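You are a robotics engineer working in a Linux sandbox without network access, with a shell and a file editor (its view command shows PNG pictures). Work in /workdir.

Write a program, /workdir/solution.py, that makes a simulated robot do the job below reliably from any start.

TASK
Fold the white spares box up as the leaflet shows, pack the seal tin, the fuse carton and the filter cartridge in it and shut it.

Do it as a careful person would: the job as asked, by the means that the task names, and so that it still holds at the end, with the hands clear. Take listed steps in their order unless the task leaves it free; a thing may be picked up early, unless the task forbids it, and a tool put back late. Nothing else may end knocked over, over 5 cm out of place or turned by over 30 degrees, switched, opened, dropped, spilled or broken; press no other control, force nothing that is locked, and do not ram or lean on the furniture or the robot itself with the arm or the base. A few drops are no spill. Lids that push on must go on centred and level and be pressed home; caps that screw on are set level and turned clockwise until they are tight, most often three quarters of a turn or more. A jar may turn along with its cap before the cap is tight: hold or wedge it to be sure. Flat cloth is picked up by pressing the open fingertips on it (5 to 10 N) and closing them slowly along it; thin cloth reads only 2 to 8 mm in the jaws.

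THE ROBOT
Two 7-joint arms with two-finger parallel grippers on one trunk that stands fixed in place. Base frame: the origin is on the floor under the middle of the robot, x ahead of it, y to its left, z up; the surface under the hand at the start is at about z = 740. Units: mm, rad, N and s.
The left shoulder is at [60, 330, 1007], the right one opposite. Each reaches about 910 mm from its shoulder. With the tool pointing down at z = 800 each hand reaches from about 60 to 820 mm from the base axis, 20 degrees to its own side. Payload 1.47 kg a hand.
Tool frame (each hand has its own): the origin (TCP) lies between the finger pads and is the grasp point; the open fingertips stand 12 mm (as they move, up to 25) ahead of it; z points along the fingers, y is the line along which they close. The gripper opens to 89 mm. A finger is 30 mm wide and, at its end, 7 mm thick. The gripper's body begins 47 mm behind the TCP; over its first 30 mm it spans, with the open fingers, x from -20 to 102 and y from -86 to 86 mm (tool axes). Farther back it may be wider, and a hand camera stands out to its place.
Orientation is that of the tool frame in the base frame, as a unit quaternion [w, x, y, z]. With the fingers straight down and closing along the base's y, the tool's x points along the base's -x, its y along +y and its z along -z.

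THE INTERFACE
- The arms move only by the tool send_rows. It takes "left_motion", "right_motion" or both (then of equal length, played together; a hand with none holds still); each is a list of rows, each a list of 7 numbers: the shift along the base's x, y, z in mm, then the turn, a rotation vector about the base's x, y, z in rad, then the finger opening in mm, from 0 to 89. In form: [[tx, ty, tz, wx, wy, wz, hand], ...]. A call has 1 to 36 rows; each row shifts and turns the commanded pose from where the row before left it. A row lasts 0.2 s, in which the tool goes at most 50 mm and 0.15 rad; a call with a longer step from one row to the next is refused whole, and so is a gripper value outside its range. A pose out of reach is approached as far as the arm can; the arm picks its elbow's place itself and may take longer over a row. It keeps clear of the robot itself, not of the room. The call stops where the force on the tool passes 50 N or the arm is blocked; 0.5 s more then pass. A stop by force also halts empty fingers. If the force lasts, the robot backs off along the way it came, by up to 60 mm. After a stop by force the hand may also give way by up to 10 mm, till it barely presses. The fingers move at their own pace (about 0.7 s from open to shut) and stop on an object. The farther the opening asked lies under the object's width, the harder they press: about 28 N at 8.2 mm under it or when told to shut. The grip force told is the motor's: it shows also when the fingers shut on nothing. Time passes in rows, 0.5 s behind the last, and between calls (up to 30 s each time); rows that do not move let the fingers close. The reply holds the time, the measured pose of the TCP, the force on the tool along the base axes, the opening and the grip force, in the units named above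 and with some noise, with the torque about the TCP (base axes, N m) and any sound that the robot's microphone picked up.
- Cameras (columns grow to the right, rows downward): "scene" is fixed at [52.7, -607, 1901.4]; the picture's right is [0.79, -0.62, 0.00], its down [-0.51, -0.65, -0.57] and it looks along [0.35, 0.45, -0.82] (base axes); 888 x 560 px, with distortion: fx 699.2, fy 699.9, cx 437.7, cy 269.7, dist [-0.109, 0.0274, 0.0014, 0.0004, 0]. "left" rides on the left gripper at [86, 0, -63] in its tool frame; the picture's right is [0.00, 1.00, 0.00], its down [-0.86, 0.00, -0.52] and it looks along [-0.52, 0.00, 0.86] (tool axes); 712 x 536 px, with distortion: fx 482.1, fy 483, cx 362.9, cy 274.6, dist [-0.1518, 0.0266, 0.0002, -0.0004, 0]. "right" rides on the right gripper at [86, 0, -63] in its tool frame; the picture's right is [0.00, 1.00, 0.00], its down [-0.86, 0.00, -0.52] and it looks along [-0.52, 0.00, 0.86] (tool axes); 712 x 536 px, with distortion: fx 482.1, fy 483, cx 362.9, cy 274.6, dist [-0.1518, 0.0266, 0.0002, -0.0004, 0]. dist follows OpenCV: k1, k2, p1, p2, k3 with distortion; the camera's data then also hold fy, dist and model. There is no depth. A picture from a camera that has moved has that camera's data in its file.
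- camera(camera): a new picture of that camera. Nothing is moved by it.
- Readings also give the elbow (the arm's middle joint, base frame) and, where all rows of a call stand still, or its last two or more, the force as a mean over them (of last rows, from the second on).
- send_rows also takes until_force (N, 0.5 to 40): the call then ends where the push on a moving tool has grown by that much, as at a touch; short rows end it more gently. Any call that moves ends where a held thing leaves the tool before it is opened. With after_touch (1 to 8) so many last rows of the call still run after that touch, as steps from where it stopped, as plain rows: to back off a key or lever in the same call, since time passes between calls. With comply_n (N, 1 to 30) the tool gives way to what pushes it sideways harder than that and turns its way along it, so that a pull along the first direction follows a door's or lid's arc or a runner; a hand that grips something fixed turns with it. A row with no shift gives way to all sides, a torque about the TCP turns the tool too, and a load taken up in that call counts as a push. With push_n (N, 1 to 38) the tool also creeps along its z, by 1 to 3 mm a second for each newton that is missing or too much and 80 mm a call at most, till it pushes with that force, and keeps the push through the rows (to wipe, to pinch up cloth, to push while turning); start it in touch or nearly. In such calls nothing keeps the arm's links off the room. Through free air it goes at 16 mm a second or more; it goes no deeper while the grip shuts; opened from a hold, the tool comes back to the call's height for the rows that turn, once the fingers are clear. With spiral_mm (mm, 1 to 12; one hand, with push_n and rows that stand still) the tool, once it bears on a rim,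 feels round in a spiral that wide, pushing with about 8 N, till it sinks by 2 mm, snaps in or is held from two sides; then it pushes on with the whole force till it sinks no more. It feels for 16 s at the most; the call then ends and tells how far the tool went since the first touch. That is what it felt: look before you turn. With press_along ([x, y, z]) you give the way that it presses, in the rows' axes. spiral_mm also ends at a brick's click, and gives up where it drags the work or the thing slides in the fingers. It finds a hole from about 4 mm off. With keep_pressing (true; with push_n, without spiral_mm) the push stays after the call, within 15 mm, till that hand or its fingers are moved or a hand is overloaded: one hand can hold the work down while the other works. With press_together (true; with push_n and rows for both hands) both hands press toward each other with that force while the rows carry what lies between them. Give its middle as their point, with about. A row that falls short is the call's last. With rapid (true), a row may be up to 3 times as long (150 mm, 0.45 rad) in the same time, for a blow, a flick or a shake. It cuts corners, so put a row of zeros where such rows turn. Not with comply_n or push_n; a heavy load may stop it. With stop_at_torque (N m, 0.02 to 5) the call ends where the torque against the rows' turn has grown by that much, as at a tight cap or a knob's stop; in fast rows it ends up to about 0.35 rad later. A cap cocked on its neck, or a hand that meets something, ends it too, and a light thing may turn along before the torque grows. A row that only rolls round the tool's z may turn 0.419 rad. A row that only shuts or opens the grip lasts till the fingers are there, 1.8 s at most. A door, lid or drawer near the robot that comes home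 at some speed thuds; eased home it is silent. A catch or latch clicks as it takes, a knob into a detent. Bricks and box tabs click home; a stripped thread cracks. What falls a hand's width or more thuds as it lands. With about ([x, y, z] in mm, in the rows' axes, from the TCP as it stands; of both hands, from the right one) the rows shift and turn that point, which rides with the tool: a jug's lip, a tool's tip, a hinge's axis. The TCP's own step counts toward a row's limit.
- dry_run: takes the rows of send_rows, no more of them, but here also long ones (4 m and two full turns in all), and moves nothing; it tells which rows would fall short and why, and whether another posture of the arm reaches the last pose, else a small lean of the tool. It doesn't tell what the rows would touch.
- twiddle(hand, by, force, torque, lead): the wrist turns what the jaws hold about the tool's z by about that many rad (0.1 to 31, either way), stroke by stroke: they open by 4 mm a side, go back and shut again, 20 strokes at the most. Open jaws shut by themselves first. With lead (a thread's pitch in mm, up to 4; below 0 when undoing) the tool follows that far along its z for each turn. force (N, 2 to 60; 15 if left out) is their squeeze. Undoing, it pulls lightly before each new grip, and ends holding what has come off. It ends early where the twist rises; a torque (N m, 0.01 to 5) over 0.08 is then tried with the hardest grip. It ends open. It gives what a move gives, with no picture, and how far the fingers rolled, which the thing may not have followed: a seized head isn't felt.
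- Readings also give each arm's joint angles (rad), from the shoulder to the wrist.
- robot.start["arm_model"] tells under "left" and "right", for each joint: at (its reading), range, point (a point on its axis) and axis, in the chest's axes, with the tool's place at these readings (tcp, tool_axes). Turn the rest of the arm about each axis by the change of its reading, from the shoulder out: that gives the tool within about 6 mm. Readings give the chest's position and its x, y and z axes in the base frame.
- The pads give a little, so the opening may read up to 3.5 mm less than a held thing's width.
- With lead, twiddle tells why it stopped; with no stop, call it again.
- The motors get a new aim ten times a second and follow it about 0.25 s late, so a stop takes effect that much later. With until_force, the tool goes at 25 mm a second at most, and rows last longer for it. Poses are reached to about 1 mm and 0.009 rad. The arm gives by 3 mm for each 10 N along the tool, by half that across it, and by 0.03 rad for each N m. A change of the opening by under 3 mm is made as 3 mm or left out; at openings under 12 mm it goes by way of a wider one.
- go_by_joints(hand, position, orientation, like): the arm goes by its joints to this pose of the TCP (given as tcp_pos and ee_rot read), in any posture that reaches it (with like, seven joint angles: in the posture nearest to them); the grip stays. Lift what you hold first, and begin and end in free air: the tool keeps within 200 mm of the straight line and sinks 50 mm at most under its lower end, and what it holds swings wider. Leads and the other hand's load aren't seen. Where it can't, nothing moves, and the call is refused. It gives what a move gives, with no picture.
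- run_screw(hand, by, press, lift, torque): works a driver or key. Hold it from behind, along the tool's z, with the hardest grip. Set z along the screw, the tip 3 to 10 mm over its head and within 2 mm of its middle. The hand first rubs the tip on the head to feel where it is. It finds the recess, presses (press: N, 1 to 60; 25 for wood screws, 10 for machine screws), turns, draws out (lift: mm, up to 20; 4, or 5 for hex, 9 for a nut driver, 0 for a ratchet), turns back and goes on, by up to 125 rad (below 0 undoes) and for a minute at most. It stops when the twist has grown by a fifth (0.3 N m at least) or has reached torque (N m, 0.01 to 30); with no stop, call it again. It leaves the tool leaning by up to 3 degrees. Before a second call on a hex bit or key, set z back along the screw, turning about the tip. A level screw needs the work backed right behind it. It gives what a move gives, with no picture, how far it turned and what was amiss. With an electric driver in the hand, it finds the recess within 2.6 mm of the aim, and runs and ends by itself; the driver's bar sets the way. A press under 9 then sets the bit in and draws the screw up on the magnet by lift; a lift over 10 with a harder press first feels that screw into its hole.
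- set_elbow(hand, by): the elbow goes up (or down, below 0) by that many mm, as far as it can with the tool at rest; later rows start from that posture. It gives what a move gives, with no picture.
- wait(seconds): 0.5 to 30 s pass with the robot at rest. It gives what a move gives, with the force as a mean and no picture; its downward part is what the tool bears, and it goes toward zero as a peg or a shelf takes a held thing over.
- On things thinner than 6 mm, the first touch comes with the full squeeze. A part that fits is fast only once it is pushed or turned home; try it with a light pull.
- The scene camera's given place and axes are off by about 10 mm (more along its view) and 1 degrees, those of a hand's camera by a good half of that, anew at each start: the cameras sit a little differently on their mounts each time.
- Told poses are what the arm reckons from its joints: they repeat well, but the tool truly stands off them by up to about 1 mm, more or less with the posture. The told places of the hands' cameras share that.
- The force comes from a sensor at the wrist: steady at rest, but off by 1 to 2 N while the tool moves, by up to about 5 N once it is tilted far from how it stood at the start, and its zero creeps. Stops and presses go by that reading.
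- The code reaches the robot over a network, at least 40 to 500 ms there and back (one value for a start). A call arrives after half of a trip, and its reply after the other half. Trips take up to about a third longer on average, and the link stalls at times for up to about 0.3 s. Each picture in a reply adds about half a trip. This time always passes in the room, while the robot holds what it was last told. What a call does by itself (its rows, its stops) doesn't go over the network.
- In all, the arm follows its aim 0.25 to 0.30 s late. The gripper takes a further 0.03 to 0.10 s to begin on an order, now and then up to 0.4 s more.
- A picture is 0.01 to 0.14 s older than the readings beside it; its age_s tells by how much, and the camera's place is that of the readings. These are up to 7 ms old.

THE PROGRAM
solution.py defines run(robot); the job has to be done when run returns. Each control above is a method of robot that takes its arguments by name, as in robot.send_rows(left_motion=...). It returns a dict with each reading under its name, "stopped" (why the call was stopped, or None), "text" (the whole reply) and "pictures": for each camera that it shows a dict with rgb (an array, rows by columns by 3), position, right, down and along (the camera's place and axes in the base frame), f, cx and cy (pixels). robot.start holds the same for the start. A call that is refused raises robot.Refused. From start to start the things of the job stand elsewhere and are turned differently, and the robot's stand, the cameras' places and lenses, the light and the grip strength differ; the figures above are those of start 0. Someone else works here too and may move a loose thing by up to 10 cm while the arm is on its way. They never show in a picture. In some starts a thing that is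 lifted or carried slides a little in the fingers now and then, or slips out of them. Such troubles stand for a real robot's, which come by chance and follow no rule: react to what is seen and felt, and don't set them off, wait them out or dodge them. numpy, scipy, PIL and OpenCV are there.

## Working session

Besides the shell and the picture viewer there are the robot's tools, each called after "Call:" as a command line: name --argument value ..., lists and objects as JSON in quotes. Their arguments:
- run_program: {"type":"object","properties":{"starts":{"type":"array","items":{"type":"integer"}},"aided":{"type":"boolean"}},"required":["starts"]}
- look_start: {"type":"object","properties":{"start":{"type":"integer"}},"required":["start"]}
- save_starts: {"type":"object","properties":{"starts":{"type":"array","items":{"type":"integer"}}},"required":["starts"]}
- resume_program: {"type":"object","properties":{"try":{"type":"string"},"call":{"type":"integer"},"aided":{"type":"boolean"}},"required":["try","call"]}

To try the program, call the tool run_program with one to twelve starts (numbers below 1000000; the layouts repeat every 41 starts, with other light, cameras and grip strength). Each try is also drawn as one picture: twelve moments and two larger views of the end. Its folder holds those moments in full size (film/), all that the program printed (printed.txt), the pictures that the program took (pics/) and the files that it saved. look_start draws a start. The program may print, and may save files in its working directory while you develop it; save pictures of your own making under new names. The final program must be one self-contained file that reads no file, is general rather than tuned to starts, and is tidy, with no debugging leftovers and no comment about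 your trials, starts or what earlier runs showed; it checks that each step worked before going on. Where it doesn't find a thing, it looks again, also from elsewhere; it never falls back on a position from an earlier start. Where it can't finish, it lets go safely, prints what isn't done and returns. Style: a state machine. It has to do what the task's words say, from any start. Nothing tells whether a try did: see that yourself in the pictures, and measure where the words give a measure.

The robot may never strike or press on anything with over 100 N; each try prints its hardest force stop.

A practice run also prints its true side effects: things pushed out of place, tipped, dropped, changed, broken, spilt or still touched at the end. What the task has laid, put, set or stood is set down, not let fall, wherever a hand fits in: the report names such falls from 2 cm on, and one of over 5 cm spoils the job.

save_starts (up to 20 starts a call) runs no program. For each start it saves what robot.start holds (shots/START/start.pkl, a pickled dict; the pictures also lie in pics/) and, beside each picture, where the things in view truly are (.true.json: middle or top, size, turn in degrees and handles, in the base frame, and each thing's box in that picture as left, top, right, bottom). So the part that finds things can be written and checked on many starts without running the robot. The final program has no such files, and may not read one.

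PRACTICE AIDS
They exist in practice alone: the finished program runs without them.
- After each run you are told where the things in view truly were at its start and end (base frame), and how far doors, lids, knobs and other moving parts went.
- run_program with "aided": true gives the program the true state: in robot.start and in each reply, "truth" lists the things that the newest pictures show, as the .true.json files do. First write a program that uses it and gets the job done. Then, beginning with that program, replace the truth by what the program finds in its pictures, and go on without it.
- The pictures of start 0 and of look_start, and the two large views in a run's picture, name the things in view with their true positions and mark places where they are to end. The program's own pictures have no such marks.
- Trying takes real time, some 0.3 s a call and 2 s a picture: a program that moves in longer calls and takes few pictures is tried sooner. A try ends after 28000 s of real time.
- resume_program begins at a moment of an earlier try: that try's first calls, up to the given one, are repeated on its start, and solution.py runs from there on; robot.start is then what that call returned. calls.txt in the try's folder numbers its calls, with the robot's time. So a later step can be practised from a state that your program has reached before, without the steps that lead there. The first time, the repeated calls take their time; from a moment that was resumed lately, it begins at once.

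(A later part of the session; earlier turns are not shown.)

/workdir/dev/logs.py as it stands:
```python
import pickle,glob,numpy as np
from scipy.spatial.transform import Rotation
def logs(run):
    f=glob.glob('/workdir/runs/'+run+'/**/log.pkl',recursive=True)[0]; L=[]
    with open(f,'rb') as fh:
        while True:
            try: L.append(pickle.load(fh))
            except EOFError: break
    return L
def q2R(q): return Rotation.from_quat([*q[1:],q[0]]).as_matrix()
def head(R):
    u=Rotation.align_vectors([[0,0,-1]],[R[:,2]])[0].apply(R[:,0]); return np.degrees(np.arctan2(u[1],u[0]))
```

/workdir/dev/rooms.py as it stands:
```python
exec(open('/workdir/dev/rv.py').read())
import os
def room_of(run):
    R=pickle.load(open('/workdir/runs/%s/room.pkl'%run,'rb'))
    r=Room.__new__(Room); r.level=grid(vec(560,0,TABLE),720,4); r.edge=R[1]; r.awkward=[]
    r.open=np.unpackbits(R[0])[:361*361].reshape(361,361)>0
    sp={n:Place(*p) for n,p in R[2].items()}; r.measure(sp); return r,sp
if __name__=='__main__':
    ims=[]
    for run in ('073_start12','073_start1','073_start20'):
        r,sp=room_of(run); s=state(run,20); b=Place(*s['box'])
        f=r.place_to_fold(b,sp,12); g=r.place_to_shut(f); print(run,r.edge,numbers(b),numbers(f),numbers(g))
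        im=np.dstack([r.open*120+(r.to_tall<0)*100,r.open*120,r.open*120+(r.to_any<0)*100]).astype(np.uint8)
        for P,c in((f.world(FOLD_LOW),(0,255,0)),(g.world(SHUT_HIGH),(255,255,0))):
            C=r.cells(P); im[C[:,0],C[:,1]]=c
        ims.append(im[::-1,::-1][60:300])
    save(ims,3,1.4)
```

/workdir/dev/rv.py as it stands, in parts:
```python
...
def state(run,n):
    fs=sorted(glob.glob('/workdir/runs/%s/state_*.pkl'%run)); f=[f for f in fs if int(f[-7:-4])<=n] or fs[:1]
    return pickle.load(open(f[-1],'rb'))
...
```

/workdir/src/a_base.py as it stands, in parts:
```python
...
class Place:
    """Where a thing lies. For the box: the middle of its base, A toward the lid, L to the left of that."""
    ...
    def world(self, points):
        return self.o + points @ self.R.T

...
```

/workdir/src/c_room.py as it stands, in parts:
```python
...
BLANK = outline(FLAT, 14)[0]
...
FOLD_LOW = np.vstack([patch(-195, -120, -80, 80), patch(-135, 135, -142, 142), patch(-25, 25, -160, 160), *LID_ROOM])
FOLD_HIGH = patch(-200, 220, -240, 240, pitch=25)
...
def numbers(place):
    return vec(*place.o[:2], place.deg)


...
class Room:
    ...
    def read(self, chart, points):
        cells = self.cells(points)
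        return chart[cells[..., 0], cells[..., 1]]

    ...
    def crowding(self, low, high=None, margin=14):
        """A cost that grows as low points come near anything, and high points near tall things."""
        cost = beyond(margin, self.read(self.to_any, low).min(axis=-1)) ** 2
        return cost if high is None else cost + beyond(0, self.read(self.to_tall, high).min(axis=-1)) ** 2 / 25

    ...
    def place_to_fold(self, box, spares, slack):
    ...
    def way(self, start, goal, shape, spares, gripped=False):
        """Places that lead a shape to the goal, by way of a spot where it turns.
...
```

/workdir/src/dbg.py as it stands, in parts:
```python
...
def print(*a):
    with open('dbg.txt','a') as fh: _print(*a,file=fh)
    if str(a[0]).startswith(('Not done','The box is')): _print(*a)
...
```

Call:
run_program --starts '[829,839,842,845,846,847,848,849,833,831,825,883]' --aided true

```text
start 829: the program ran to its end; ended at 644 s after 347 calls; force stops 0; side effects: none; picture: runs/105_start829/film.png
truly, at the start (base frame, mm): white spares box middle [577.0, -41.0, 741.0], turned -44.0 degrees; seal tin middle [455.0, -256.0, 750.0], turned -28.0 degrees; white spares box inside top [578.0, -40.0, 743.0], turned -44.0 degrees; fuse carton middle [724.0, -211.0, 750.0], turned -118.0 degrees; filter cartridge middle [690.0, -294.0, 750.0], turned 34.0 degrees; white spares box right front ear middle [589.0, -182.0, 741.0], turned to -0.0 degrees (shut 90.0, open 0.0); white spares box inner wall middle [472.0, -148.0, 741.0], turned to -0.0 degrees (shut 90.0, open 0.0); white spares box wall top middle [492.0, -128.0, 741.0], turned to -0.0 degrees (shut 90.0, open 0.0); white spares box front wall middle [512.0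, -107.0, 741.0], turned to -0.0 degrees (shut 90.0, open 0.0); white spares box left side middle [500.0, 34.0, 741.0], turned to -0.0 degrees (shut 90.0, open 0.0); white spares box left front ear middle [436.0, -32.0, 741.0], turned to -0.0 degrees (shut 90.0, open 0.0); white spares box right side middle [653.0, -116.0, 741.0], turned to -0.0 degrees (shut 90.0, open 0.0); white spares box left back ear middle [565.0, 99.0, 741.0], turned to 0.0 degrees (shut 90.0, open 0.0); worn seal middle [522.0, 288.0, 745.0], turned 90.0 degrees; box leaflet middle [880.0, -343.0, 873.0], turned -90.0 degrees; white spares box left lid wing middle [636.0, 156.0, 741.0], turned to 0.0 degrees (shut 90.0, open 0.0)
truly, at the end (base frame, mm): white spares box middle [506.0, -58.0, 741.0], turned 0.0 degrees; white spares box inside top [506.0, -56.0, 743.0], turned 0.0 degrees; knurled piston nut middle [592.0, 413.0, 872.0], turned -90.0 degrees; follower plate middle [592.0, 413.0, 858.0], turned 90.0 degrees; new seal middle [592.0, 413.0, 847.0], turned 90.0 degrees; grease tub middle [332.0, -620.0, 764.0], turned -90.0 degrees; worn seal middle [522.0, 288.0, 745.0], turned 90.0 degrees; scrap tray middle [592.0, 553.0, 754.0], turned -90.0 degrees
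truly, parts that move: white spares box right front ear turns from 90 (shut) to 0 (open) degrees: -0 at the start, -23 to 154.2 on the way, 89.6 at the end; white spares box inner wall turns from 90 (shut) to 0 (open) degrees: -0 at the start, -0 to 110.2 on the way, 89.1 at the end; white spares box wall top turns from 90 (shut) to 0 (open) degrees: -0 at the start, -0 to 97.7 on the way, 90.1 at the end; white spares box front wall turns from 90 (shut) to 0 (open) degrees: -0 at the start, -0.1 to 90.5 on the way, 89.4 at the end; white spares box left side turns from 90 (shut) to 0 (open) degrees: -0 at the start, -0.1 to 145.9 on the way, 89.3 at the end; white spares box left front ear turns from 90 (shut) to 0 (open) degrees: -0 at the start, -24.4 to 154.6 on the way, 89.6 at the end; white spares box right side turns from 90 (shut) to 0 (open) degrees: -0 at the start, -0 to 145.5 on the way, 89.3 at the end; white spares box left back ear turns from 90 (shut) to 0 (open) degrees: 0 at the start, -24.4 to 163.1 on the way, 89.4 at the end
The box is folded, packed and shut.

start 839: the program ran to its end; ended at 620 s after 332 calls; force stops 0; side effects: none; picture: runs/105_start839/film.png
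truly, at the start (base frame, mm): white spares box middle [497.0, 161.0, 741.0], turned -103.0 degrees; seal tin middle [528.0, -172.0, 750.0], turned 33.0 degrees; white spares box inside top [498.0, 161.0, 743.0], turned -103.0 degrees; fuse carton middle [404.0, -10.0, 750.0], turned -161.0 degrees; filter cartridge middle [637.0, -87.0, 750.0], turned 172.0 degrees; knurled piston nut middle [592.0, 513.0, 872.0], turned -90.0 degrees; follower plate middle [592.0, 512.0, 858.0], turned 90.0 degrees; new seal middle [592.0, 512.0, 847.0], turned 90.0 degrees; guide ring middle [592.0, 512.0, 834.0], turned 90.0 degrees; new seal middle [592.0, 512.0, 820.0], turned 90.0 degrees; white spares box left side middle [520.0, 266.0, 741.0], turned to -0.0 degrees (shut 90.0, open 0.0); worn seal middle [522.0, 388.0, 745.0], turned 90.0 degrees; worn seal middle [612.0, 388.0, 745.0], turned 90.0 degrees; white spares box left back ear middle [609.0, 245.0, 741.0], turned to 0.0 degrees (shut 90.0, open 0.0); white spares box left front ear middle [430.0, 286.0, 741.0], turned to -0.0 degrees (shut 90.0, open 0.0); white spares box right side middle [473.0, 56.0, 741.0], turned to -0.0 degrees (shut 90.0, open 0.0)
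truly, at the end (base frame, mm): white spares box middle [504.0, 22.0, 741.0], turned 0.0 degrees; knurled piston nut middle [592.0, 513.0, 872.0], turned -90.0 degrees; follower plate middle [592.0, 512.0, 858.0], turned 90.0 degrees; new seal middle [592.0, 512.0, 847.0], turned 90.0 degrees; grease tub middle [332.0, -520.0, 764.0], turned -90.0 degrees; guide ring middle [592.0, 512.0, 834.0], turned 90.0 degrees; new seal middle [592.0, 512.0, 820.0], turned 90.0 degrees; worn seal middle [522.0, 388.0, 745.0], turned 90.0 degrees; oil bottle middle [332.0, -668.0, 785.0], turned -90.0 degrees; care caddy middle [512.0, -645.0, 750.0], turned -90.0 degrees
truly, parts that move: white spares box left side turns from 90 (shut) to 0 (open) degrees: -0 at the start, -0 to 146.2 on the way, 89.4 at the end; white spares box left back ear turns from 90 (shut) to 0 (open) degrees: 0 at the start, -25 to 163.8 on the way, 89.4 at the end; white spares box left front ear turns from 90 (shut) to 0 (open) degrees: -0 at the start, -25 to 152.7 on the way, 89.6 at the end; white spares box right side turns from 90 (shut) to 0 (open) degrees: -0 at the start, -0.1 to 145.3 on the way, 89.5 at the end; white spares box wall top turns from 90 (shut) to 0 (open) degrees: -0 at the start, -0 to 98.2 on the way, 91.2 at the end; white spares box front wall turns from 90 (shut) to 0 (open) degrees: -0 at the start, -0.1 to 90.5 on the way, 89.4 at the end; white spares box inner wall turns from 90 (shut) to 0 (open) degrees: -0 at the start, -0 to 110.1 on the way, 88.1 at the end; white spares box right front ear turns from 90 (shut) to 0 (open) degrees: -0 at the start, -22.7 to 153 on the way, 89.6 at the end
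The box is folded, packed and shut.

start 842: the program ran to its end; ended at 887 s after 387 calls; force stops 0; side effects: none; picture: runs/105_start842/film.png
truly, at the start (base frame, mm): white spares box middle [522.0, 235.0, 741.0], turned -76.0 degrees; seal tin middle [445.0, 22.0, 750.0], turned 89.0 degrees; white spares box inside top [523.0, 235.0, 743.0], turned -76.0 degrees; fuse carton middle [370.0, 33.0, 750.0], turned -85.0 degrees; filter cartridge middle [557.0, 28.0, 750.0], turned -153.0 degrees; white spares box left front ear middle [406.0, 316.0, 741.0], turned to -0.0 degrees (shut 90.0, open 0.0); white spares box inner wall middle [376.0, 198.0, 741.0], turned to -0.0 degrees (shut 90.0, open 0.0); white spares box wall top middle [404.0, 205.0, 741.0], turned to -0.0 degrees (shut 90.0, open 0.0); white spares box front wall middle [432.0, 212.0, 741.0], turned to -0.0 degrees (shut 90.0, open 0.0); white spares box right front ear middle [458.0, 109.0, 741.0], turned to -0.0 degrees (shut 90.0, open 0.0); white spares box left side middle [495.0, 339.0, 741.0], turned to -0.0 degrees (shut 90.0, open 0.0); white spares box right side middle [548.0, 131.0, 741.0], turned to -0.0 degrees (shut 90.0, open 0.0); box leaflet middle [831.0, -119.0, 873.0], turned -89.0 degrees; worn seal middle [472.0, 488.0, 745.0], turned 90.0 degrees; white spares box left back ear middle [585.0, 361.0, 741.0], turned to 0.0 degrees (shut 90.0, open 0.0); white spares box back wall middle [611.0, 257.0, 741.0], turned to -0.0 degrees (shut 90.0, open 0.0)
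truly, at the end (base frame, mm): white spares box middle [465.0, 21.0, 741.0], turned 2.0 degrees; grease tub middle [282.0, -420.0, 764.0], turned -90.0 degrees; oil bottle middle [282.0, -568.0, 785.0], turned -90.0 degrees; care caddy middle [462.0, -545.0, 750.0], turned -90.0 degrees; worn seal middle [472.0, 488.0, 745.0], turned 90.0 degrees; purple nozzle brush middle [282.0, -675.0, 793.0], turned -90.0 degrees
truly, parts that move: white spares box left front ear turns from 90 (shut) to 0 (open) degrees: -0 at the start, -23.7 to 155.6 on the way, 89.6 at the end; white spares box inner wall turns from 90 (shut) to 0 (open) degrees: -0 at the start, -0.1 to 109 on the way, 87.2 at the end; white spares box wall top turns from 90 (shut) to 0 (open) degrees: -0 at the start, -0 to 97 on the way, 92 at the end; white spares box front wall turns from 90 (shut) to 0 (open) degrees: -0 at the start, -0.1 to 90.5 on the way, 89.4 at the end; white spares box right front ear turns from 90 (shut) to 0 (open) degrees: -0 at the start, -22.6 to 156.2 on the way, 89.6 at the end; white spares box left side turns from 90 (shut) to 0 (open) degrees: -0 at the start, -0 to 145.7 on the way, 89.5 at the end; white spares box right side turns from 90 (shut) to 0 (open) degrees: -0 at the start, -0.1 to 145.2 on the way, 90.1 at the end; white spares box left back ear turns from 90 (shut) to 0 (open) degrees: 0 at the start, -23.6 to 163 on the way, 89.4 at the end
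The box is folded, packed and shut.

start 845: the program ran to its end; ended at 626 s after 339 calls; force stops 0; side effects: none; picture: runs/105_start845/film.png
truly, at the start (base frame, mm): white spares box middle [493.0, 204.0, 741.0], turned -87.0 degrees; seal tin middle [540.0, -88.0, 750.0], turned -86.0 degrees; white spares box inside top [495.0, 204.0, 743.0], turned -87.0 degrees; fuse carton middle [493.0, -13.0, 750.0], turned -80.0 degrees; filter cartridge middle [470.0, -177.0, 750.0], turned 157.0 degrees; white spares box front wall middle [401.0, 199.0, 741.0], turned to -0.0 degrees (shut 90.0, open 0.0); white spares box wall top middle [372.0, 198.0, 741.0], turned to -0.0 degrees (shut 90.0, open 0.0); white spares box left front ear middle [395.0, 306.0, 741.0], turned to -0.0 degrees (shut 90.0, open 0.0); white spares box left side middle [488.0, 311.0, 741.0], turned to -0.0 degrees (shut 90.0, open 0.0); white spares box inner wall middle [344.0, 196.0, 741.0], turned to -0.0 degrees (shut 90.0, open 0.0); white spares box right front ear middle [407.0, 93.0, 741.0], turned to -0.0 degrees (shut 90.0, open 0.0); white spares box right side middle [499.0, 97.0, 741.0], turned to -0.0 degrees (shut 90.0, open 0.0); white spares box back wall middle [586.0, 209.0, 741.0], turned to -0.0 degrees (shut 90.0, open 0.0); white spares box left back ear middle [579.0, 316.0, 741.0], turned to 0.0 degrees (shut 90.0, open 0.0); white spares box right back ear middle [591.0, 102.0, 741.0], turned to 0.0 degrees (shut 90.0, open 0.0); worn seal middle [522.0, 438.0, 745.0], turned 90.0 degrees
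truly, at the end (base frame, mm): white spares box middle [509.0, 21.0, 741.0], turned 1.0 degrees; grease tub middle [332.0, -470.0, 764.0], turned -90.0 degrees; knurled piston nut middle [592.0, 563.0, 872.0], turned -90.0 degrees; oil bottle middle [332.0, -618.0, 785.0], turned -90.0 degrees; care caddy middle [512.0, -595.0, 750.0], turned -90.0 degrees
truly, parts that move: white spares box front wall turns from 90 (shut) to 0 (open) degrees: -0 at the start, -0.1 to 90.5 on the way, 89.4 at the end; white spares box wall top turns from 90 (shut) to 0 (open) degrees: -0 at the start, -0 to 97.7 on the way, 91.2 at the end; white spares box left front ear turns from 90 (shut) to 0 (open) degrees: -0 at the start, -24.6 to 153.5 on the way, 89.6 at the end; white spares box left side turns from 90 (shut) to 0 (open) degrees: -0 at the start, -0 to 146 on the way, 89.5 at the end; white spares box inner wall turns from 90 (shut) to 0 (open) degrees: -0 at the start, -0 to 110.4 on the way, 88 at the end; white spares box right front ear turns from 90 (shut) to 0 (open) degrees: -0 at the start, -22.4 to 154.5 on the way, 89.6 at the end; white spares box right side turns from 90 (shut) to 0 (open) degrees: -0 at the start, -0.1 to 145.3 on the way, 89.5 at the end; white spares box back wall turns from 90 (shut) to 0 (open) degrees: -0 at the start, -0.2 to 90.5 on the way, 87.6 at the end
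The box is folded, packed and shut.

start 846: the program ran to its end; ended at 694 s after 337 calls; force stops 0; side effects: none; picture: runs/105_start846/film.png
truly, at the start (base frame, mm): white spares box middle [539.0, 55.0, 741.0], turned -92.0 degrees; seal tin middle [623.0, -129.0, 750.0], turned 12.0 degrees; white spares box inside top [541.0, 55.0, 743.0], turned -92.0 degrees; fuse carton middle [494.0, -146.0, 750.0], turned -100.0 degrees; filter cartridge middle [582.0, -306.0, 750.0], turned 65.0 degrees; white spares box left front ear middle [451.0, 166.0, 741.0], turned to -0.0 degrees (shut 90.0, open 0.0); white spares box front wall middle [447.0, 59.0, 741.0], turned to -0.0 degrees (shut 90.0, open 0.0); white spares box wall top middle [418.0, 60.0, 741.0], turned to -0.0 degrees (shut 90.0, open 0.0); white spares box inner wall middle [390.0, 61.0, 741.0], turned to -0.0 degrees (shut 90.0, open 0.0); white spares box left side middle [543.0, 163.0, 741.0], turned to -0.0 degrees (shut 90.0, open 0.0); worn seal middle [522.0, 288.0, 745.0], turned 90.0 degrees; white spares box right front ear middle [443.0, -48.0, 741.0], turned to -0.0 degrees (shut 90.0, open 0.0); white spares box left back ear middle [635.0, 159.0, 741.0], turned to 0.0 degrees (shut 90.0, open 0.0); white spares box back wall middle [631.0, 52.0, 741.0], turned to -0.0 degrees (shut 90.0, open 0.0); white spares box right side middle [535.0, -52.0, 741.0], turned to -0.0 degrees (shut 90.0, open 0.0); knurled piston nut middle [592.0, 413.0, 872.0], turned -90.0 degrees
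truly, at the end (base frame, mm): white spares box middle [507.0, -59.0, 741.0], turned 0.0 degrees; white spares box inside top [507.0, -58.0, 743.0], turned 0.0 degrees; knurled piston nut middle [592.0, 413.0, 872.0], turned -90.0 degrees; follower plate middle [592.0, 413.0, 858.0], turned 90.0 degrees; new seal middle [592.0, 413.0, 847.0], turned 90.0 degrees; guide ring middle [592.0, 413.0, 834.0], turned 90.0 degrees; new seal middle [592.0, 413.0, 820.0], turned 90.0 degrees; grease tub middle [332.0, -620.0, 764.0], turned -90.0 degrees; worn seal middle [522.0, 288.0, 745.0], turned 90.0 degrees; scrap tray middle [592.0, 553.0, 754.0], turned -90.0 degrees
truly, parts that move: white spares box left front ear turns from 90 (shut) to 0 (open) degrees: -0 at the start, -25.6 to 155.9 on the way, 89.6 at the end; white spares box front wall turns from 90 (shut) to 0 (open) degrees: -0 at the start, -0.1 to 90.6 on the way, 89.5 at the end; white spares box wall top turns from 90 (shut) to 0 (open) degrees: -0 at the start, -0.1 to 89.5 on the way, 85.5 at the end; white spares box inner wall turns from 90 (shut) to 0 (open) degrees: -0 at the start, -0 to 133.2 on the way, 94.1 at the end; white spares box left side turns from 90 (shut) to 0 (open) degrees: -0 at the start, -0 to 146.4 on the way, 89.3 at the end; white spares box right front ear turns from 90 (shut) to 0 (open) degrees: -0 at the start, -18.7 to 155 on the way, 89.6 at the end; white spares box left back ear turns from 90 (shut) to 0 (open) degrees: 0 at the start, -25.6 to 163.8 on the way, 89.5 at the end; white spares box back wall turns from 90 (shut) to 0 (open) degrees: -0 at the start, -0.5 to 90.5 on the way, 87.5 at the end
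The box is folded, packed and shut.

start 847: the program ran to its end; ended at 658 s after 338 calls; force stops 0; side effects: none; picture: runs/105_start847/film.png
truly, at the start (base frame, mm): white spares box middle [505.0, 71.0, 741.0], turned -64.0 degrees; seal tin middle [393.0, -173.0, 750.0], turned -160.0 degrees; white spares box inside top [506.0, 71.0, 743.0], turned -64.0 degrees; fuse carton middle [570.0, -185.0, 750.0], turned 12.0 degrees; filter cartridge middle [650.0, -107.0, 750.0], turned 90.0 degrees; white spares box left side middle [459.0, 167.0, 741.0], turned to -0.0 degrees (shut 90.0, open 0.0); white spares box left front ear middle [375.0, 127.0, 741.0], turned to -0.0 degrees (shut 90.0, open 0.0); white spares box front wall middle [422.0, 31.0, 741.0], turned to -0.0 degrees (shut 90.0, open 0.0); white spares box wall top middle [396.0, 18.0, 741.0], turned to -0.0 degrees (shut 90.0, open 0.0); white spares box right front ear middle [468.0, -66.0, 741.0], turned to -0.0 degrees (shut 90.0, open 0.0); white spares box left back ear middle [542.0, 207.0, 741.0], turned to 0.0 degrees (shut 90.0, open 0.0); white spares box inner wall middle [370.0, 6.0, 741.0], turned to -0.0 degrees (shut 90.0, open 0.0); white spares box back wall middle [588.0, 110.0, 741.0], turned to -0.0 degrees (shut 90.0, open 0.0); white spares box right side middle [551.0, -26.0, 741.0], turned to -0.0 degrees (shut 90.0, open 0.0); white spares box left lid wing middle [628.0, 236.0, 741.0], turned to 0.0 degrees (shut 90.0, open 0.0); white spares box right back ear middle [634.0, 14.0, 741.0], turned to 0.0 degrees (shut 90.0, open 0.0)
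truly, at the end (base frame, mm): white spares box middle [461.0, 21.0, 741.0], turned 1.0 degrees; knurled piston nut middle [542.0, 513.0, 872.0], turned -90.0 degrees; follower plate middle [542.0, 513.0, 858.0], turned 90.0 degrees; new seal middle [542.0, 513.0, 847.0], turned 90.0 degrees; guide ring middle [542.0, 513.0, 834.0], turned 90.0 degrees; new seal middle [542.0, 513.0, 820.0], turned 90.0 degrees; grease tub middle [282.0, -520.0, 764.0], turned -90.0 degrees; care caddy middle [462.0, -645.0, 750.0], turned -90.0 degrees; oil bottle middle [282.0, -668.0, 785.0], turned -90.0 degrees
truly, parts that move: white spares box left side turns from 90 (shut) to 0 (open) degrees: -0 at the start, -0 to 146.5 on the way, 89.5 at the end; white spares box left front ear turns from 90 (shut) to 0 (open) degrees: -0 at the start, -25.9 to 154.4 on the way, 89.6 at the end; white spares box front wall turns from 90 (shut) to 0 (open) degrees: -0 at the start, -0.1 to 90.5 on the way, 89.4 at the end; white spares box wall top turns from 90 (shut) to 0 (open) degrees: -0 at the start, -0 to 98 on the way, 91.1 at the end; white spares box right front ear turns from 90 (shut) to 0 (open) degrees: -0 at the start, -22.5 to 154.9 on the way, 89.6 at the end; white spares box left back ear turns from 90 (shut) to 0 (open) degrees: 0 at the start, -25.8 to 163 on the way, 89.4 at the end; white spares box inner wall turns from 90 (shut) to 0 (open) degrees: -0 at the start, -0 to 110 on the way, 88.1 at the end; white spares box back wall turns from 90 (shut) to 0 (open) degrees: -0 at the start, -0.2 to 90.5 on the way, 87.6 at the end
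The box is folded, packed and shut.

start 848: the program ran to its end; ended at 681 s after 358 calls; force stops 0; side effects: none; picture: runs/105_start848/film.png
truly, at the start (base frame, mm): white spares box middle [569.0, 183.0, 741.0], turned -95.0 degrees; seal tin middle [451.0, -93.0, 750.0], turned 156.0 degrees; white spares box inside top [570.0, 183.0, 743.0], turned -95.0 degrees; fuse carton middle [642.0, -60.0, 750.0], turned 148.0 degrees; filter cartridge middle [610.0, -160.0, 750.0], turned -14.0 degrees; white spares box inner wall middle [419.0, 196.0, 741.0], turned to -0.0 degrees (shut 90.0, open 0.0); white spares box wall top middle [448.0, 193.0, 741.0], turned to -0.0 degrees (shut 90.0, open 0.0); white spares box front wall middle [477.0, 191.0, 741.0], turned to -0.0 degrees (shut 90.0, open 0.0); white spares box left front ear middle [485.0, 298.0, 741.0], turned to -0.0 degrees (shut 90.0, open 0.0); white spares box right front ear middle [467.0, 84.0, 741.0], turned to -0.0 degrees (shut 90.0, open 0.0); white spares box left side middle [578.0, 290.0, 741.0], turned to -0.0 degrees (shut 90.0, open 0.0); white spares box right side middle [560.0, 76.0, 741.0], turned to -0.0 degrees (shut 90.0, open 0.0); worn seal middle [522.0, 388.0, 745.0], turned 90.0 degrees; white spares box back wall middle [661.0, 175.0, 741.0], turned to -0.0 degrees (shut 90.0, open 0.0); white spares box left back ear middle [669.0, 282.0, 741.0], turned to 0.0 degrees (shut 90.0, open 0.0); white spares box right back ear middle [651.0, 69.0, 741.0], turned to 0.0 degrees (shut 90.0, open 0.0)
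truly, at the end (base frame, mm): white spares box middle [509.0, 20.0, 741.0], turned 1.0 degrees; knurled piston nut middle [592.0, 513.0, 872.0], turned -90.0 degrees; follower plate middle [592.0, 513.0, 858.0], turned 90.0 degrees; new seal middle [592.0, 513.0, 847.0], turned 90.0 degrees; grease tub middle [332.0, -520.0, 764.0], turned -90.0 degrees; guide ring middle [592.0, 513.0, 834.0], turned 90.0 degrees; new seal middle [592.0, 513.0, 820.0], turned 90.0 degrees; worn seal middle [522.0, 388.0, 745.0], turned 90.0 degrees; oil bottle middle [332.0, -668.0, 785.0], turned -90.0 degrees; care caddy middle [512.0, -645.0, 750.0], turned -90.0 degrees; worn seal middle [612.0, 388.0, 745.0], turned 90.0 degrees
truly, parts that move: white spares box inner wall turns from 90 (shut) to 0 (open) degrees: -0 at the start, -0 to 126.8 on the way, 96.2 at the end; white spares box wall top turns from 90 (shut) to 0 (open) degrees: -0 at the start, -0 to 86.7 on the way, 83 at the end; white spares box front wall turns from 90 (shut) to 0 (open) degrees: -0 at the start, -0.1 to 90.7 on the way, 89.5 at the end; white spares box left front ear turns from 90 (shut) to 0 (open) degrees: -0 at the start, -25.2 to 154.1 on the way, 89.6 at the end; white spares box right front ear turns from 90 (shut) to 0 (open) degrees: -0 at the start, -22.1 to 154.9 on the way, 89.6 at the end; white spares box left side turns from 90 (shut) to 0 (open) degrees: -0 at the start, -0 to 146.2 on the way, 89.2 at the end; white spares box right side turns from 90 (shut) to 0 (open) degrees: -0 at the start, -0.1 to 145.1 on the way, 89.6 at the end; white spares box back wall turns from 90 (shut) to 0 (open) degrees: -0 at the start, -0.6 to 90.5 on the way, 87.5 at the end
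The box is folded, packed and shut.

start 849: the program ran to its end; ended at 733 s after 352 calls; force stops 1, the hardest at 50 N; side effects: none; picture: runs/105_start849/film.png
truly, at the start (base frame, mm): white spares box middle [490.0, 116.0, 741.0], turned -72.0 degrees; seal tin middle [606.0, -88.0, 750.0], turned -31.0 degrees; white spares box inside top [492.0, 116.0, 743.0], turned -72.0 degrees; fuse carton middle [472.0, -134.0, 750.0], turned -1.0 degrees; filter cartridge middle [528.0, -67.0, 750.0], turned 17.0 degrees; white spares box left side middle [457.0, 218.0, 741.0], turned to -0.0 degrees (shut 90.0, open 0.0); white spares box left front ear middle [369.0, 189.0, 741.0], turned to -0.0 degrees (shut 90.0, open 0.0); white spares box front wall middle [403.0, 87.0, 741.0], turned to -0.0 degrees (shut 90.0, open 0.0); white spares box wall top middle [375.0, 78.0, 741.0], turned to -0.0 degrees (shut 90.0, open 0.0); white spares box left back ear middle [544.0, 246.0, 741.0], turned to 0.0 degrees (shut 90.0, open 0.0); white spares box inner wall middle [348.0, 69.0, 741.0], turned to -0.0 degrees (shut 90.0, open 0.0); white spares box back wall middle [578.0, 145.0, 741.0], turned to -0.0 degrees (shut 90.0, open 0.0); white spares box right front ear middle [436.0, -15.0, 741.0], turned to -0.0 degrees (shut 90.0, open 0.0); white spares box right side middle [524.0, 14.0, 741.0], turned to -0.0 degrees (shut 90.0, open 0.0); white spares box left lid wing middle [634.0, 264.0, 741.0], turned to 0.0 degrees (shut 90.0, open 0.0); worn seal middle [472.0, 438.0, 745.0], turned 90.0 degrees
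truly, at the end (base frame, mm): white spares box middle [467.0, 21.0, 741.0], turned 0.0 degrees; knurled piston nut middle [542.0, 563.0, 872.0], turned -90.0 degrees; follower plate middle [542.0, 563.0, 858.0], turned 90.0 degrees; new seal middle [542.0, 563.0, 847.0], turned 90.0 degrees; guide ring middle [542.0, 563.0, 834.0], turned 90.0 degrees; grease tub middle [282.0, -470.0, 764.0], turned -90.0 degrees; new seal middle [542.0, 563.0, 820.0], turned 90.0 degrees; worn seal middle [472.0, 438.0, 745.0], turned 90.0 degrees; care caddy middle [462.0, -595.0, 750.0], turned -90.0 degrees; oil bottle middle [282.0, -618.0, 785.0], turned -90.0 degrees
truly, parts that move: white spares box left side turns from 90 (shut) to 0 (open) degrees: -0 at the start, -0 to 147 on the way, 89.2 at the end; white spares box left front ear turns from 90 (shut) to 0 (open) degrees: -0 at the start, -27.5 to 152.7 on the way, 89.6 at the end; white spares box front wall turns from 90 (shut) to 0 (open) degrees: -0 at the start, -0.1 to 90.6 on the way, 89.6 at the end; white spares box wall top turns from 90 (shut) to 0 (open) degrees: -0 at the start, -0 to 83.4 on the way, 79.7 at the end; white spares box left back ear turns from 90 (shut) to 0 (open) degrees: 0 at the start, -27.4 to 161.6 on the way, 89.5 at the end; white spares box inner wall turns from 90 (shut) to 0 (open) degrees: -0 at the start, -0 to 133.2 on the way, 100.4 at the end; white spares box back wall turns from 90 (shut) to 0 (open) degrees: -0 at the start, -0.6 to 90.5 on the way, 87.5 at the end; white spares box right front ear turns from 90 (shut) to 0 (open) degrees: -0 at the start, -22.1 to 156.1 on the way, 89.6 at the end
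The box is folded, packed and shut.

start 833: the program ran to its end; ended at 675 s after 360 calls; force stops 0; side effects: none; picture: runs/105_start833/film.png
truly, at the start (base frame, mm): white spares box middle [384.0, -74.0, 741.0], turned -61.0 degrees; seal tin middle [591.0, -200.0, 750.0], turned -12.0 degrees; white spares box inside top [385.0, -73.0, 743.0], turned -61.0 degrees; fuse carton middle [484.0, -237.0, 750.0], turned 165.0 degrees; filter cartridge middle [428.0, -306.0, 750.0], turned -173.0 degrees; white spares box back wall middle [465.0, -29.0, 741.0], turned to -0.0 degrees (shut 90.0, open 0.0); white spares box lid middle [541.0, 13.0, 741.0], turned to -0.0 degrees (shut 90.0, open 0.0); white spares box left back ear middle [412.0, 64.0, 741.0], turned to 0.0 degrees (shut 90.0, open 0.0); white spares box left lid wing middle [497.0, 98.0, 741.0], turned to 0.0 degrees (shut 90.0, open 0.0); white spares box right back ear middle [516.0, -123.0, 741.0], turned to 0.0 degrees (shut 90.0, open 0.0); white spares box left side middle [332.0, 20.0, 741.0], turned to -0.0 degrees (shut 90.0, open 0.0); white spares box right lid wing middle [590.0, -70.0, 741.0], turned to 0.0 degrees (shut 90.0, open 0.0); white spares box lid flap middle [613.0, 52.0, 741.0], turned to 0.0 degrees (shut 90.0, open 0.0); white spares box right side middle [436.0, -168.0, 741.0], turned to -0.0 degrees (shut 90.0, open 0.0); white spares box front wall middle [303.0, -119.0, 741.0], turned to -0.0 degrees (shut 90.0, open 0.0); white spares box left front ear middle [251.0, -25.0, 741.0], turned to -0.0 degrees (shut 90.0, open 0.0)
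truly, at the end (base frame, mm): white spares box middle [467.0, -60.0, 741.0], turned 0.0 degrees; white spares box inside top [467.0, -59.0, 743.0], turned 0.0 degrees; worn seal middle [422.0, 288.0, 745.0], turned 90.0 degrees; scrap tray middle [492.0, 553.0, 754.0], turned -90.0 degrees; worn seal middle [512.0, 288.0, 745.0], turned 90.0 degrees; grease tub middle [232.0, -620.0, 764.0], turned -90.0 degrees; white spares box wall top middle [467.0, -124.0, 793.0], turned to 86.9 degrees (shut 90.0, open 0.0)
truly, parts that move: white spares box back wall turns from 90 (shut) to 0 (open) degrees: -0 at the start, -0.6 to 90.5 on the way, 87.5 at the end; white spares box lid turns from 90 (shut) to 0 (open) degrees: -0 at the start, -0.2 to 92.4 on the way, 92.4 at the end; white spares box left back ear turns from 90 (shut) to 0 (open) degrees: 0 at the start, -25.3 to 163 on the way, 89.5 at the end; white spares box left lid wing turns from 90 (shut) to 0 (open) degrees: 0 at the start, 0 to 172 on the way, 97.2 at the end; white spares box right back ear turns from 90 (shut) to 0 (open) degrees: 0 at the start, -27.4 to 161.6 on the way, 89.5 at the end; white spares box left side turns from 90 (shut) to 0 (open) degrees: -0 at the start, -0.1 to 146.3 on the way, 89.3 at the end; white spares box right lid wing turns from 90 (shut) to 0 (open) degrees: 0 at the start, 0 to 172 on the way, 98.1 at the end; white spares box lid flap turns from 90 (shut) to 0 (open) degrees: 0 at the start, 0 to 105.7 on the way, 87.2 at the end
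The box is folded, packed and shut.

start 831: the program ran to its end; ended at 725 s after 320 calls; force stops 0; side effects: none; picture: runs/105_start831/film.png
truly, at the start (base frame, mm): white spares box middle [446.0, 20.0, 741.0], turned -85.0 degrees; seal tin middle [605.0, -186.0, 750.0], turned -36.0 degrees; white spares box inside top [447.0, 20.0, 743.0], turned -85.0 degrees; fuse carton middle [450.0, -268.0, 750.0], turned -65.0 degrees; filter cartridge middle [529.0, -254.0, 750.0], turned 173.0 degrees; white spares box front wall middle [354.0, 12.0, 741.0], turned to -0.0 degrees (shut 90.0, open 0.0); white spares box wall top middle [325.0, 10.0, 741.0], turned to -0.0 degrees (shut 90.0, open 0.0); white spares box left front ear middle [344.0, 119.0, 741.0], turned to -0.0 degrees (shut 90.0, open 0.0); white spares box inner wall middle [297.0, 7.0, 741.0], turned to -0.0 degrees (shut 90.0, open 0.0); white spares box left side middle [437.0, 127.0, 741.0], turned to -0.0 degrees (shut 90.0, open 0.0); white spares box right front ear middle [363.0, -94.0, 741.0], turned to -0.0 degrees (shut 90.0, open 0.0); white spares box right side middle [455.0, -87.0, 741.0], turned to -0.0 degrees (shut 90.0, open 0.0); white spares box back wall middle [538.0, 28.0, 741.0], turned to -0.0 degrees (shut 90.0, open 0.0); white spares box left back ear middle [528.0, 135.0, 741.0], turned to 0.0 degrees (shut 90.0, open 0.0); grease tub middle [332.0, -620.0, 764.0], turned -90.0 degrees; box leaflet middle [797.0, -326.0, 873.0], turned -89.0 degrees
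truly, at the end (base frame, mm): white spares box middle [508.0, -58.0, 741.0], turned 0.0 degrees; white spares box inside top [508.0, -56.0, 743.0], turned 0.0 degrees; knurled piston nut middle [592.0, 413.0, 872.0], turned -90.0 degrees; follower plate middle [592.0, 413.0, 858.0], turned 90.0 degrees; new seal middle [592.0, 413.0, 847.0], turned 90.0 degrees; guide ring middle [592.0, 413.0, 834.0], turned 90.0 degrees; new seal middle [592.0, 413.0, 820.0], turned 90.0 degrees; grease tub middle [332.0, -620.0, 764.0], turned -90.0 degrees; worn seal middle [522.0, 288.0, 745.0], turned 90.0 degrees; scrap tray middle [592.0, 553.0, 754.0], turned -90.0 degrees
truly, parts that move: white spares box front wall turns from 90 (shut) to 0 (open) degrees: -0 at the start, -0.1 to 90.5 on the way, 89.4 at the end; white spares box wall top turns from 90 (shut) to 0 (open) degrees: -0 at the start, -0 to 97.8 on the way, 90.2 at the end; white spares box left front ear turns from 90 (shut) to 0 (open) degrees: -0 at the start, -26.1 to 155.3 on the way, 89.6 at the end; white spares box inner wall turns from 90 (shut) to 0 (open) degrees: -0 at the start, -0.2 to 110 on the way, 89.1 at the end; white spares box left side turns from 90 (shut) to 0 (open) degrees: -0 at the start, -0.1 to 146.5 on the way, 89.3 at the end; white spares box right front ear turns from 90 (shut) to 0 (open) degrees: -0 at the start, -21.5 to 156.6 on the way, 89.6 at the end; white spares box right side turns from 90 (shut) to 0 (open) degrees: -0 at the start, -0 to 144.9 on the way, 90.4 at the end; white spares box back wall turns from 90 (shut) to 0 (open) degrees: -0 at the start, -0.6 to 90.5 on the way, 87.6 at the end
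The box is folded, packed and shut.

start 825: the program ran to its end; ended at 634 s after 334 calls; force stops 1, the hardest at 50 N; side effects: none; picture: runs/105_start825/film.png
truly, at the start (base frame, mm): white spares box middle [455.0, 99.0, 741.0], turned -98.0 degrees; seal tin middle [652.0, -258.0, 750.0], turned 94.0 degrees; white spares box inside top [457.0, 99.0, 743.0], turned -98.0 degrees; fuse carton middle [421.0, -93.0, 750.0], turned 115.0 degrees; filter cartridge middle [389.0, -227.0, 750.0], turned 43.0 degrees; white spares box front wall middle [364.0, 111.0, 741.0], turned to -0.0 degrees (shut 90.0, open 0.0); white spares box wall top middle [335.0, 115.0, 741.0], turned to -0.0 degrees (shut 90.0, open 0.0); white spares box inner wall middle [307.0, 119.0, 741.0], turned to -0.0 degrees (shut 90.0, open 0.0); white spares box left front ear middle [378.0, 217.0, 741.0], turned to -0.0 degrees (shut 90.0, open 0.0); white spares box right front ear middle [349.0, 5.0, 741.0], turned to -0.0 degrees (shut 90.0, open 0.0); white spares box left side middle [470.0, 205.0, 741.0], turned to -0.0 degrees (shut 90.0, open 0.0); white spares box right side middle [441.0, -7.0, 741.0], turned to -0.0 degrees (shut 90.0, open 0.0); white spares box back wall middle [547.0, 87.0, 741.0], turned to -0.0 degrees (shut 90.0, open 0.0); white spares box left back ear middle [561.0, 193.0, 741.0], turned to 0.0 degrees (shut 90.0, open 0.0); white spares box right back ear middle [532.0, -19.0, 741.0], turned to 0.0 degrees (shut 90.0, open 0.0); worn seal middle [472.0, 338.0, 745.0], turned 90.0 degrees
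truly, at the end (base frame, mm): white spares box middle [471.0, -8.0, 741.0], turned -1.0 degrees; knurled piston nut middle [542.0, 463.0, 872.0], turned -90.0 degrees; follower plate middle [542.0, 463.0, 858.0], turned 90.0 degrees; new seal middle [542.0, 463.0, 847.0], turned 90.0 degrees; guide ring middle [542.0, 463.0, 834.0], turned 90.0 degrees; new seal middle [542.0, 463.0, 820.0], turned 90.0 degrees; worn seal middle [472.0, 338.0, 745.0], turned 90.0 degrees; grease tub middle [282.0, -570.0, 764.0], turned -90.0 degrees; worn seal middle [562.0, 338.0, 745.0], turned 90.0 degrees; care caddy middle [462.0, -695.0, 750.0], turned -90.0 degrees
truly, parts that move: white spares box front wall turns from 90 (shut) to 0 (open) degrees: -0 at the start, -0.1 to 90.6 on the way, 89.6 at the end; white spares box wall top turns from 90 (shut) to 0 (open) degrees: -0 at the start, -0 to 80.6 on the way, 78.3 at the end; white spares box inner wall turns from 90 (shut) to 0 (open) degrees: -0 at the start, -0 to 122.5 on the way, 101 at the end; white spares box left front ear turns from 90 (shut) to 0 (open) degrees: -0 at the start, -23.4 to 154.5 on the way, 89.6 at the end; white spares box right front ear turns from 90 (shut) to 0 (open) degrees: -0 at the start, -23.5 to 154 on the way, 89.6 at the end; white spares box left side turns from 90 (shut) to 0 (open) degrees: -0 at the start, -0 to 145.5 on the way, 89.2 at the end; white spares box right side turns from 90 (shut) to 0 (open) degrees: -0 at the start, -0 to 145.7 on the way, 89.4 at the end; white spares box back wall turns from 90 (shut) to 0 (open) degrees: -0 at the start, -0.6 to 90.5 on the way, 87.5 at the end
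The box is folded, packed and shut.

start 883: the program ran to its end; ended at 485 s after 319 calls; force stops 0; side effects: none; picture: runs/105_start883/film.png
truly, at the start (base frame, mm): white spares box middle [522.0, 235.0, 741.0], turned -76.0 degrees; seal tin middle [445.0, 22.0, 750.0], turned 89.0 degrees; white spares box inside top [523.0, 235.0, 743.0], turned -76.0 degrees; fuse carton middle [370.0, 33.0, 750.0], turned -85.0 degrees; filter cartridge middle [557.0, 28.0, 750.0], turned -153.0 degrees; white spares box right front ear middle [458.0, 109.0, 741.0], turned to -0.0 degrees (shut 90.0, open 0.0); white spares box left front ear middle [406.0, 316.0, 741.0], turned to -0.0 degrees (shut 90.0, open 0.0); white spares box left side middle [495.0, 339.0, 741.0], turned to -0.0 degrees (shut 90.0, open 0.0); white spares box right side middle [548.0, 131.0, 741.0], turned to -0.0 degrees (shut 90.0, open 0.0); white spares box front wall middle [432.0, 212.0, 741.0], turned to -0.0 degrees (shut 90.0, open 0.0); white spares box wall top middle [404.0, 205.0, 741.0], turned to -0.0 degrees (shut 90.0, open 0.0); white spares box inner wall middle [376.0, 198.0, 741.0], turned to -0.0 degrees (shut 90.0, open 0.0); worn seal middle [472.0, 488.0, 745.0], turned 90.0 degrees; white spares box left back ear middle [585.0, 361.0, 741.0], turned to 0.0 degrees (shut 90.0, open 0.0); knurled piston nut middle [542.0, 613.0, 872.0], turned -90.0 degrees; follower plate middle [542.0, 613.0, 858.0], turned 90.0 degrees
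truly, at the end (base frame, mm): white spares box middle [451.0, 107.0, 742.0], turned -91.0 degrees; seal tin middle [445.0, -111.0, 750.0], turned 88.0 degrees; white spares box inside top [453.0, 107.0, 743.0], turned -91.0 degrees; fuse carton middle [356.0, -140.0, 750.0], turned -86.0 degrees; filter cartridge middle [594.0, -91.0, 750.0], turned -152.0 degrees; grease tub middle [282.0, -420.0, 764.0], turned -90.0 degrees; oil bottle middle [282.0, -568.0, 785.0], turned -90.0 degrees; care caddy middle [462.0, -545.0, 750.0], turned -90.0 degrees; worn seal middle [562.0, 488.0, 745.0], turned 90.0 degrees; white spares box left front ear middle [361.0, 216.0, 742.0], turned to 1.0 degrees (shut 90.0, open 0.0); white spares box left side middle [453.0, 214.0, 742.0], turned to -0.0 degrees (shut 90.0, open 0.0); purple nozzle brush middle [282.0, -675.0, 793.0], turned -90.0 degrees
truly, parts that move: white spares box right front ear turns from 90 (shut) to 0 (open) degrees: -0 at the start, -0 to 0.9 on the way, 0.9 at the end; white spares box left front ear turns from 90 (shut) to 0 (open) degrees: -0 at the start, -0 to 1.3 on the way, 1 at the end; white spares box left side turns from 90 (shut) to 0 (open) degrees: -0 at the start, -0.1 to -0 on the way, -0 at the end; white spares box right side turns from 90 (shut) to 0 (open) degrees: -0 at the start, -0.1 to -0 on the way, -0 at the end; white spares box front wall turns from 90 (shut) to 0 (open) degrees: -0 at the start, -0 to 0.2 on the way, 0 at the end; white spares box wall top turns from 90 (shut) to 0 (open) degrees: -0 at the start, -0 to -0 on the way, -0 at the end; white spares box inner wall turns from 90 (shut) to 0 (open) degrees: -0 at the start, -0 to -0 on the way, -0 at the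 end; white spares box left back ear turns from 90 (shut) to 0 (open) degrees: 0 at the start, 0 to 1.3 on the way, 1.2 at the end
Not done: folding the box, packing the spares, shutting the lid.
```

```bash
cd /workdir; cut -c1-190 runs/105_start883/dbg.txt; grep -H "Trouble\|STOP" runs/105_*/dbg.txt | grep -v start883 | cut -c1-200
```

```text
survey #13 t28 err -2,-1,0.2 @522,235,14
plan #13 t28  
make_room #24 t48  
inspect_tray #29 t53 err -1,1,0.1 
plan #29 t53  
make_room #40 t72  
inspect_tray #45 t77 err -1,1,0.1 
plan #45 t77  
make_room #55 t96  
inspect_tray #60 t100 err -1,1,0.2 
plan #60 t100  
drag #73 t126  @471,128,4
inspect_tray #78 t133 err -1,1,0.4 
plan #78 t133  
drag #92 t160  @455,112,1
inspect_tray #97 t165 err -1,1,-0.2 
plan #97 t165  
drag #110 t188  @452,108,0
inspect_tray #115 t193 err -0,1,-0.4 
plan #115 t193  
drag #129 t215  @452,109,0
inspect_tray #134 t220 err -1,1,-0.2 
plan #134 t220  
drag #148 t241  LFE=1 @455,110,0
inspect_tray #153 t245 err -1,1,-0.2 
plan #153 t245  
drag #166 t266  LBE=1 @453,111,-1
inspect_tray #171 t271 err -1,1,0.2 
plan #171 t271  
drag #184 t292  @453,110,-1
inspect_tray #189 t297 err -1,1,0.0 
plan #189 t297  
drag #201 t317  @451,109,-1
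inspect_tray #206 t323 err -1,1,0.6 
plan #206 t323  
drag #218 t342  @454,109,0
inspect_tray #223 t347 err -0,1,-0.3 
plan #223 t347  
drag #237 t369  @453,109,-1
inspect_tray #242 t374 err 0,1,0.2 
plan #242 t374  
drag #255 t396  @452,108,0
inspect_tray #260 t401 err -0,1,-0.2 
plan #260 t401  
drag #272 t420  @454,109,-1
inspect_tray #277 t425 err -1,1,-0.1 
plan #277 t425  
drag #290 t446  @453,107,-1
inspect_tray #295 t451 err -1,1,0.3 
plan #295 t451  
drag #309 t473  RBE=1 @451,107,-1
inspect_tray #314 t478 err -0,1,-0.0 
plan #314 t478  
Giving up at drag.
Not done: folding the box, packing the spares, shutting the lid.
runs/105_start825/dbg.txt:   STOP #24 stopped in row 5 (left hand): the force on the tool passed its limit at 50 N (the readings ['drag', 'slide']
runs/105_start825/dbg.txt:Trouble in drag: the arm was stopped stopped in row 5 (left hand): the force on the tool passed its limit at 50 N (the readings are from after the stop); the commanded pose i
runs/105_start829/dbg.txt:Trouble in survey: it found no way there; nothing moved
runs/105_start833/dbg.txt:Trouble in pack: the seal tin is not between the fingers
runs/105_start842/dbg.txt:Trouble in make_room: the fuse carton is not between the fingers
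runs/105_start845/dbg.txt:Trouble in inspect_tray: it found no way there; nothing moved
runs/105_start849/dbg.txt:   STOP #24 stopped in row 13 (left hand): the force on the tool passed its limit at 50 N (the reading ['drag', 'slide']
runs/105_start849/dbg.txt:Trouble in drag: the arm was stopped stopped in row 13 (left hand): the force on the tool passed its limit at 50 N (the readings are from after the stop); the commanded pose 
```

```bash
cd /workdir; cat > tmp/v.py <<'EOF'
exec(open('/workdir/dev/rooms.py').read().split("if __name__")[0])
run='105_start883'
r,_=room_of(run); print(r.edge)
for i,n in enumerate((60,78,97,115,134,153,171,189,260,314)):
    S=state(run,n); b=Place(*S['box']); sp={k:Place(*p) for k,p in S['spares'].items()}
    g=r.place_to_fold(b,sp,12); print(n,np.round(numbers(b),1),numbers(g),'crowd',r.crowding(b.world(FOLD_LOW),b.world(FOLD_HIGH)).round(),r.crowding(b.world(FOLD_LOW)).round())
    if g is not b: print(np.round([numbers(p) for p in r.way(b,g,BLANK,sp)[::10]]).tolist())
EOF
python tmp/v.py; python dev/log.py 105_start883 115 129 both | cut -c1-200
```

```text
304.0
60 [520.8 235.9  14.2] [444. 110.   0.] crowd 52.0 0.0
[[521.0, 236.0, 14.0], [414.0, 217.0, 14.0], [413.0, 221.0, 9.0], [412.0, 226.0, 5.0], [412.0, 230.0, 0.0], [444.0, 110.0, 0.0]]
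78 [469.9 128.5   4.4] [444. 110.   0.] crowd 676.0 676.0
[[470.0, 129.0, 4.0], [392.0, 226.0, 4.0], [392.0, 227.0, 3.0], [392.0, 229.0, 1.0], [392.0, 230.0, 0.0], [444.0, 110.0, 0.0]]
97 [454.  113.3   0.8] [444. 110.   0.] crowd 324.0 324.0
[[454.0, 113.0, 1.0], [392.0, 169.0, 1.0], [392.0, 170.0, 1.0], [392.0, 170.0, 0.0], [392.0, 170.0, 0.0], [444.0, 110.0, 0.0]]
115 [ 4.515e+02  1.090e+02 -4.000e-01] [444. 110.   0.] crowd 100.0 100.0
[[452.0, 109.0, -0.0], [392.0, 130.0, -0.0], [392.0, 130.0, -0.0], [392.0, 130.0, -0.0], [392.0, 130.0, 0.0], [444.0, 110.0, 0.0]]
134 [ 4.513e+02  1.101e+02 -2.000e-01] [444. 110.   0.] crowd 100.0 100.0
[[451.0, 110.0, -0.0], [392.0, 110.0, -0.0], [392.0, 110.0, -0.0], [392.0, 110.0, -0.0], [392.0, 110.0, 0.0], [444.0, 110.0, 0.0]]
153 [ 4.543e+02  1.107e+02 -2.000e-01] [444. 110.   0.] crowd 324.0 324.0
[[454.0, 111.0, -0.0], [392.0, 90.0, -0.0], [392.0, 90.0, -0.0], [392.0, 90.0, -0.0], [392.0, 90.0, 0.0], [444.0, 110.0, 0.0]]
171 [452.3 112.3  -0.8] [444. 110.   0.] crowd 100.0 100.0
[[452.0, 112.0, -1.0], [392.0, 111.0, -1.0], [392.0, 110.0, -1.0], [392.0, 110.0, -0.0], [392.0, 110.0, 0.0], [444.0, 110.0, 0.0]]
189 [451.7 111.1  -1. ] [444. 110.   0.] crowd 100.0 100.0
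[[452.0, 111.0, -1.0], [392.0, 131.0, -1.0], [392.0, 131.0, -1.0], [392.0, 130.0, -0.0], [392.0, 130.0, 0.0], [444.0, 110.0, 0.0]]
260 [ 4.518e+02  1.088e+02 -2.000e-01] [444. 110.   0.] crowd 100.0 100.0
[[452.0, 109.0, -0.0], [392.0, 110.0, -0.0], [392.0, 110.0, -0.0], [392.0, 110.0, -0.0], [392.0, 110.0, 0.0], [444.0, 110.0, 0.0]]
314 [450.7 108.   -1. ] [444. 110.   0.] crowd 324.0 324.0
[[451.0, 108.0, -1.0], [392.0, 71.0, -1.0], [392.0, 71.0, -1.0], [392.0, 70.0, -0.0], [392.0, 70.0, 0.0], [444.0, 110.0, 0.0]]
116 t196 drag.travel |l 1,108,25 f=-0,0,1 w0.0 |r -1,-108,26 f=-0,1,0 w0.0   | 
119 t198 hold.shift |l 1,107,11 f=-0,0,1 w0.0 |r -1,-108,25 f=-0,0,0 w0.0   | 
120 t199 hold.press |l 1,108,2 f=-6,2,16 w0.0 |r -1,-108,25 f=-0,0,0 w0.0   | 
121 t200 hold.press |l 1,108,3 f=2,-1,7 w0.0 |r -1,-108,25 f=-0,0,0 w0.0   | 
122 t201 hold.press |l 1,108,2 f=-2,1,11 w0.0 |r -1,-108,25 f=-0,0,0 w0.0   | 
123 t202 hold.shift |l 1,108,2 f=-1,0,9 w0.0 |r -0,-108,12 f=0,0,0 w0.0   | 
124 t204 hold.press |l 1,108,2 f=-1,1,11 w0.0 |r 0,-108,2 f=-4,-4,13 w0.0   | 
125 t205 hold.press |l 1,108,2 f=-1,0,9 w0.0 |r 0,-108,3 f=2,1,8 w0.0   | 
126 t206 hold.press |l 1,108,2 f=-1,0,11 w0.0 |r 0,-108,2 f=-2,-2,13 w0.0   | 
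127 t213 drag.slide |l -10,110,2 f=-5,2,14 w0.0 |r -10,-105,2 f=-6,-0,13 w0.0   | @448,110,0
128 t214 drag.slide |l -7,109,2 f=-6,4,16 w0.0 |r -7,-105,2 f=-6,-1,14 w0.0   | @451,110,0
129 t215 slide.release |l -6,108,12 f=-0,0,1 w0.0 |r -3,-107,10 f=0,0,0 w0.0   | @452,109,0
```

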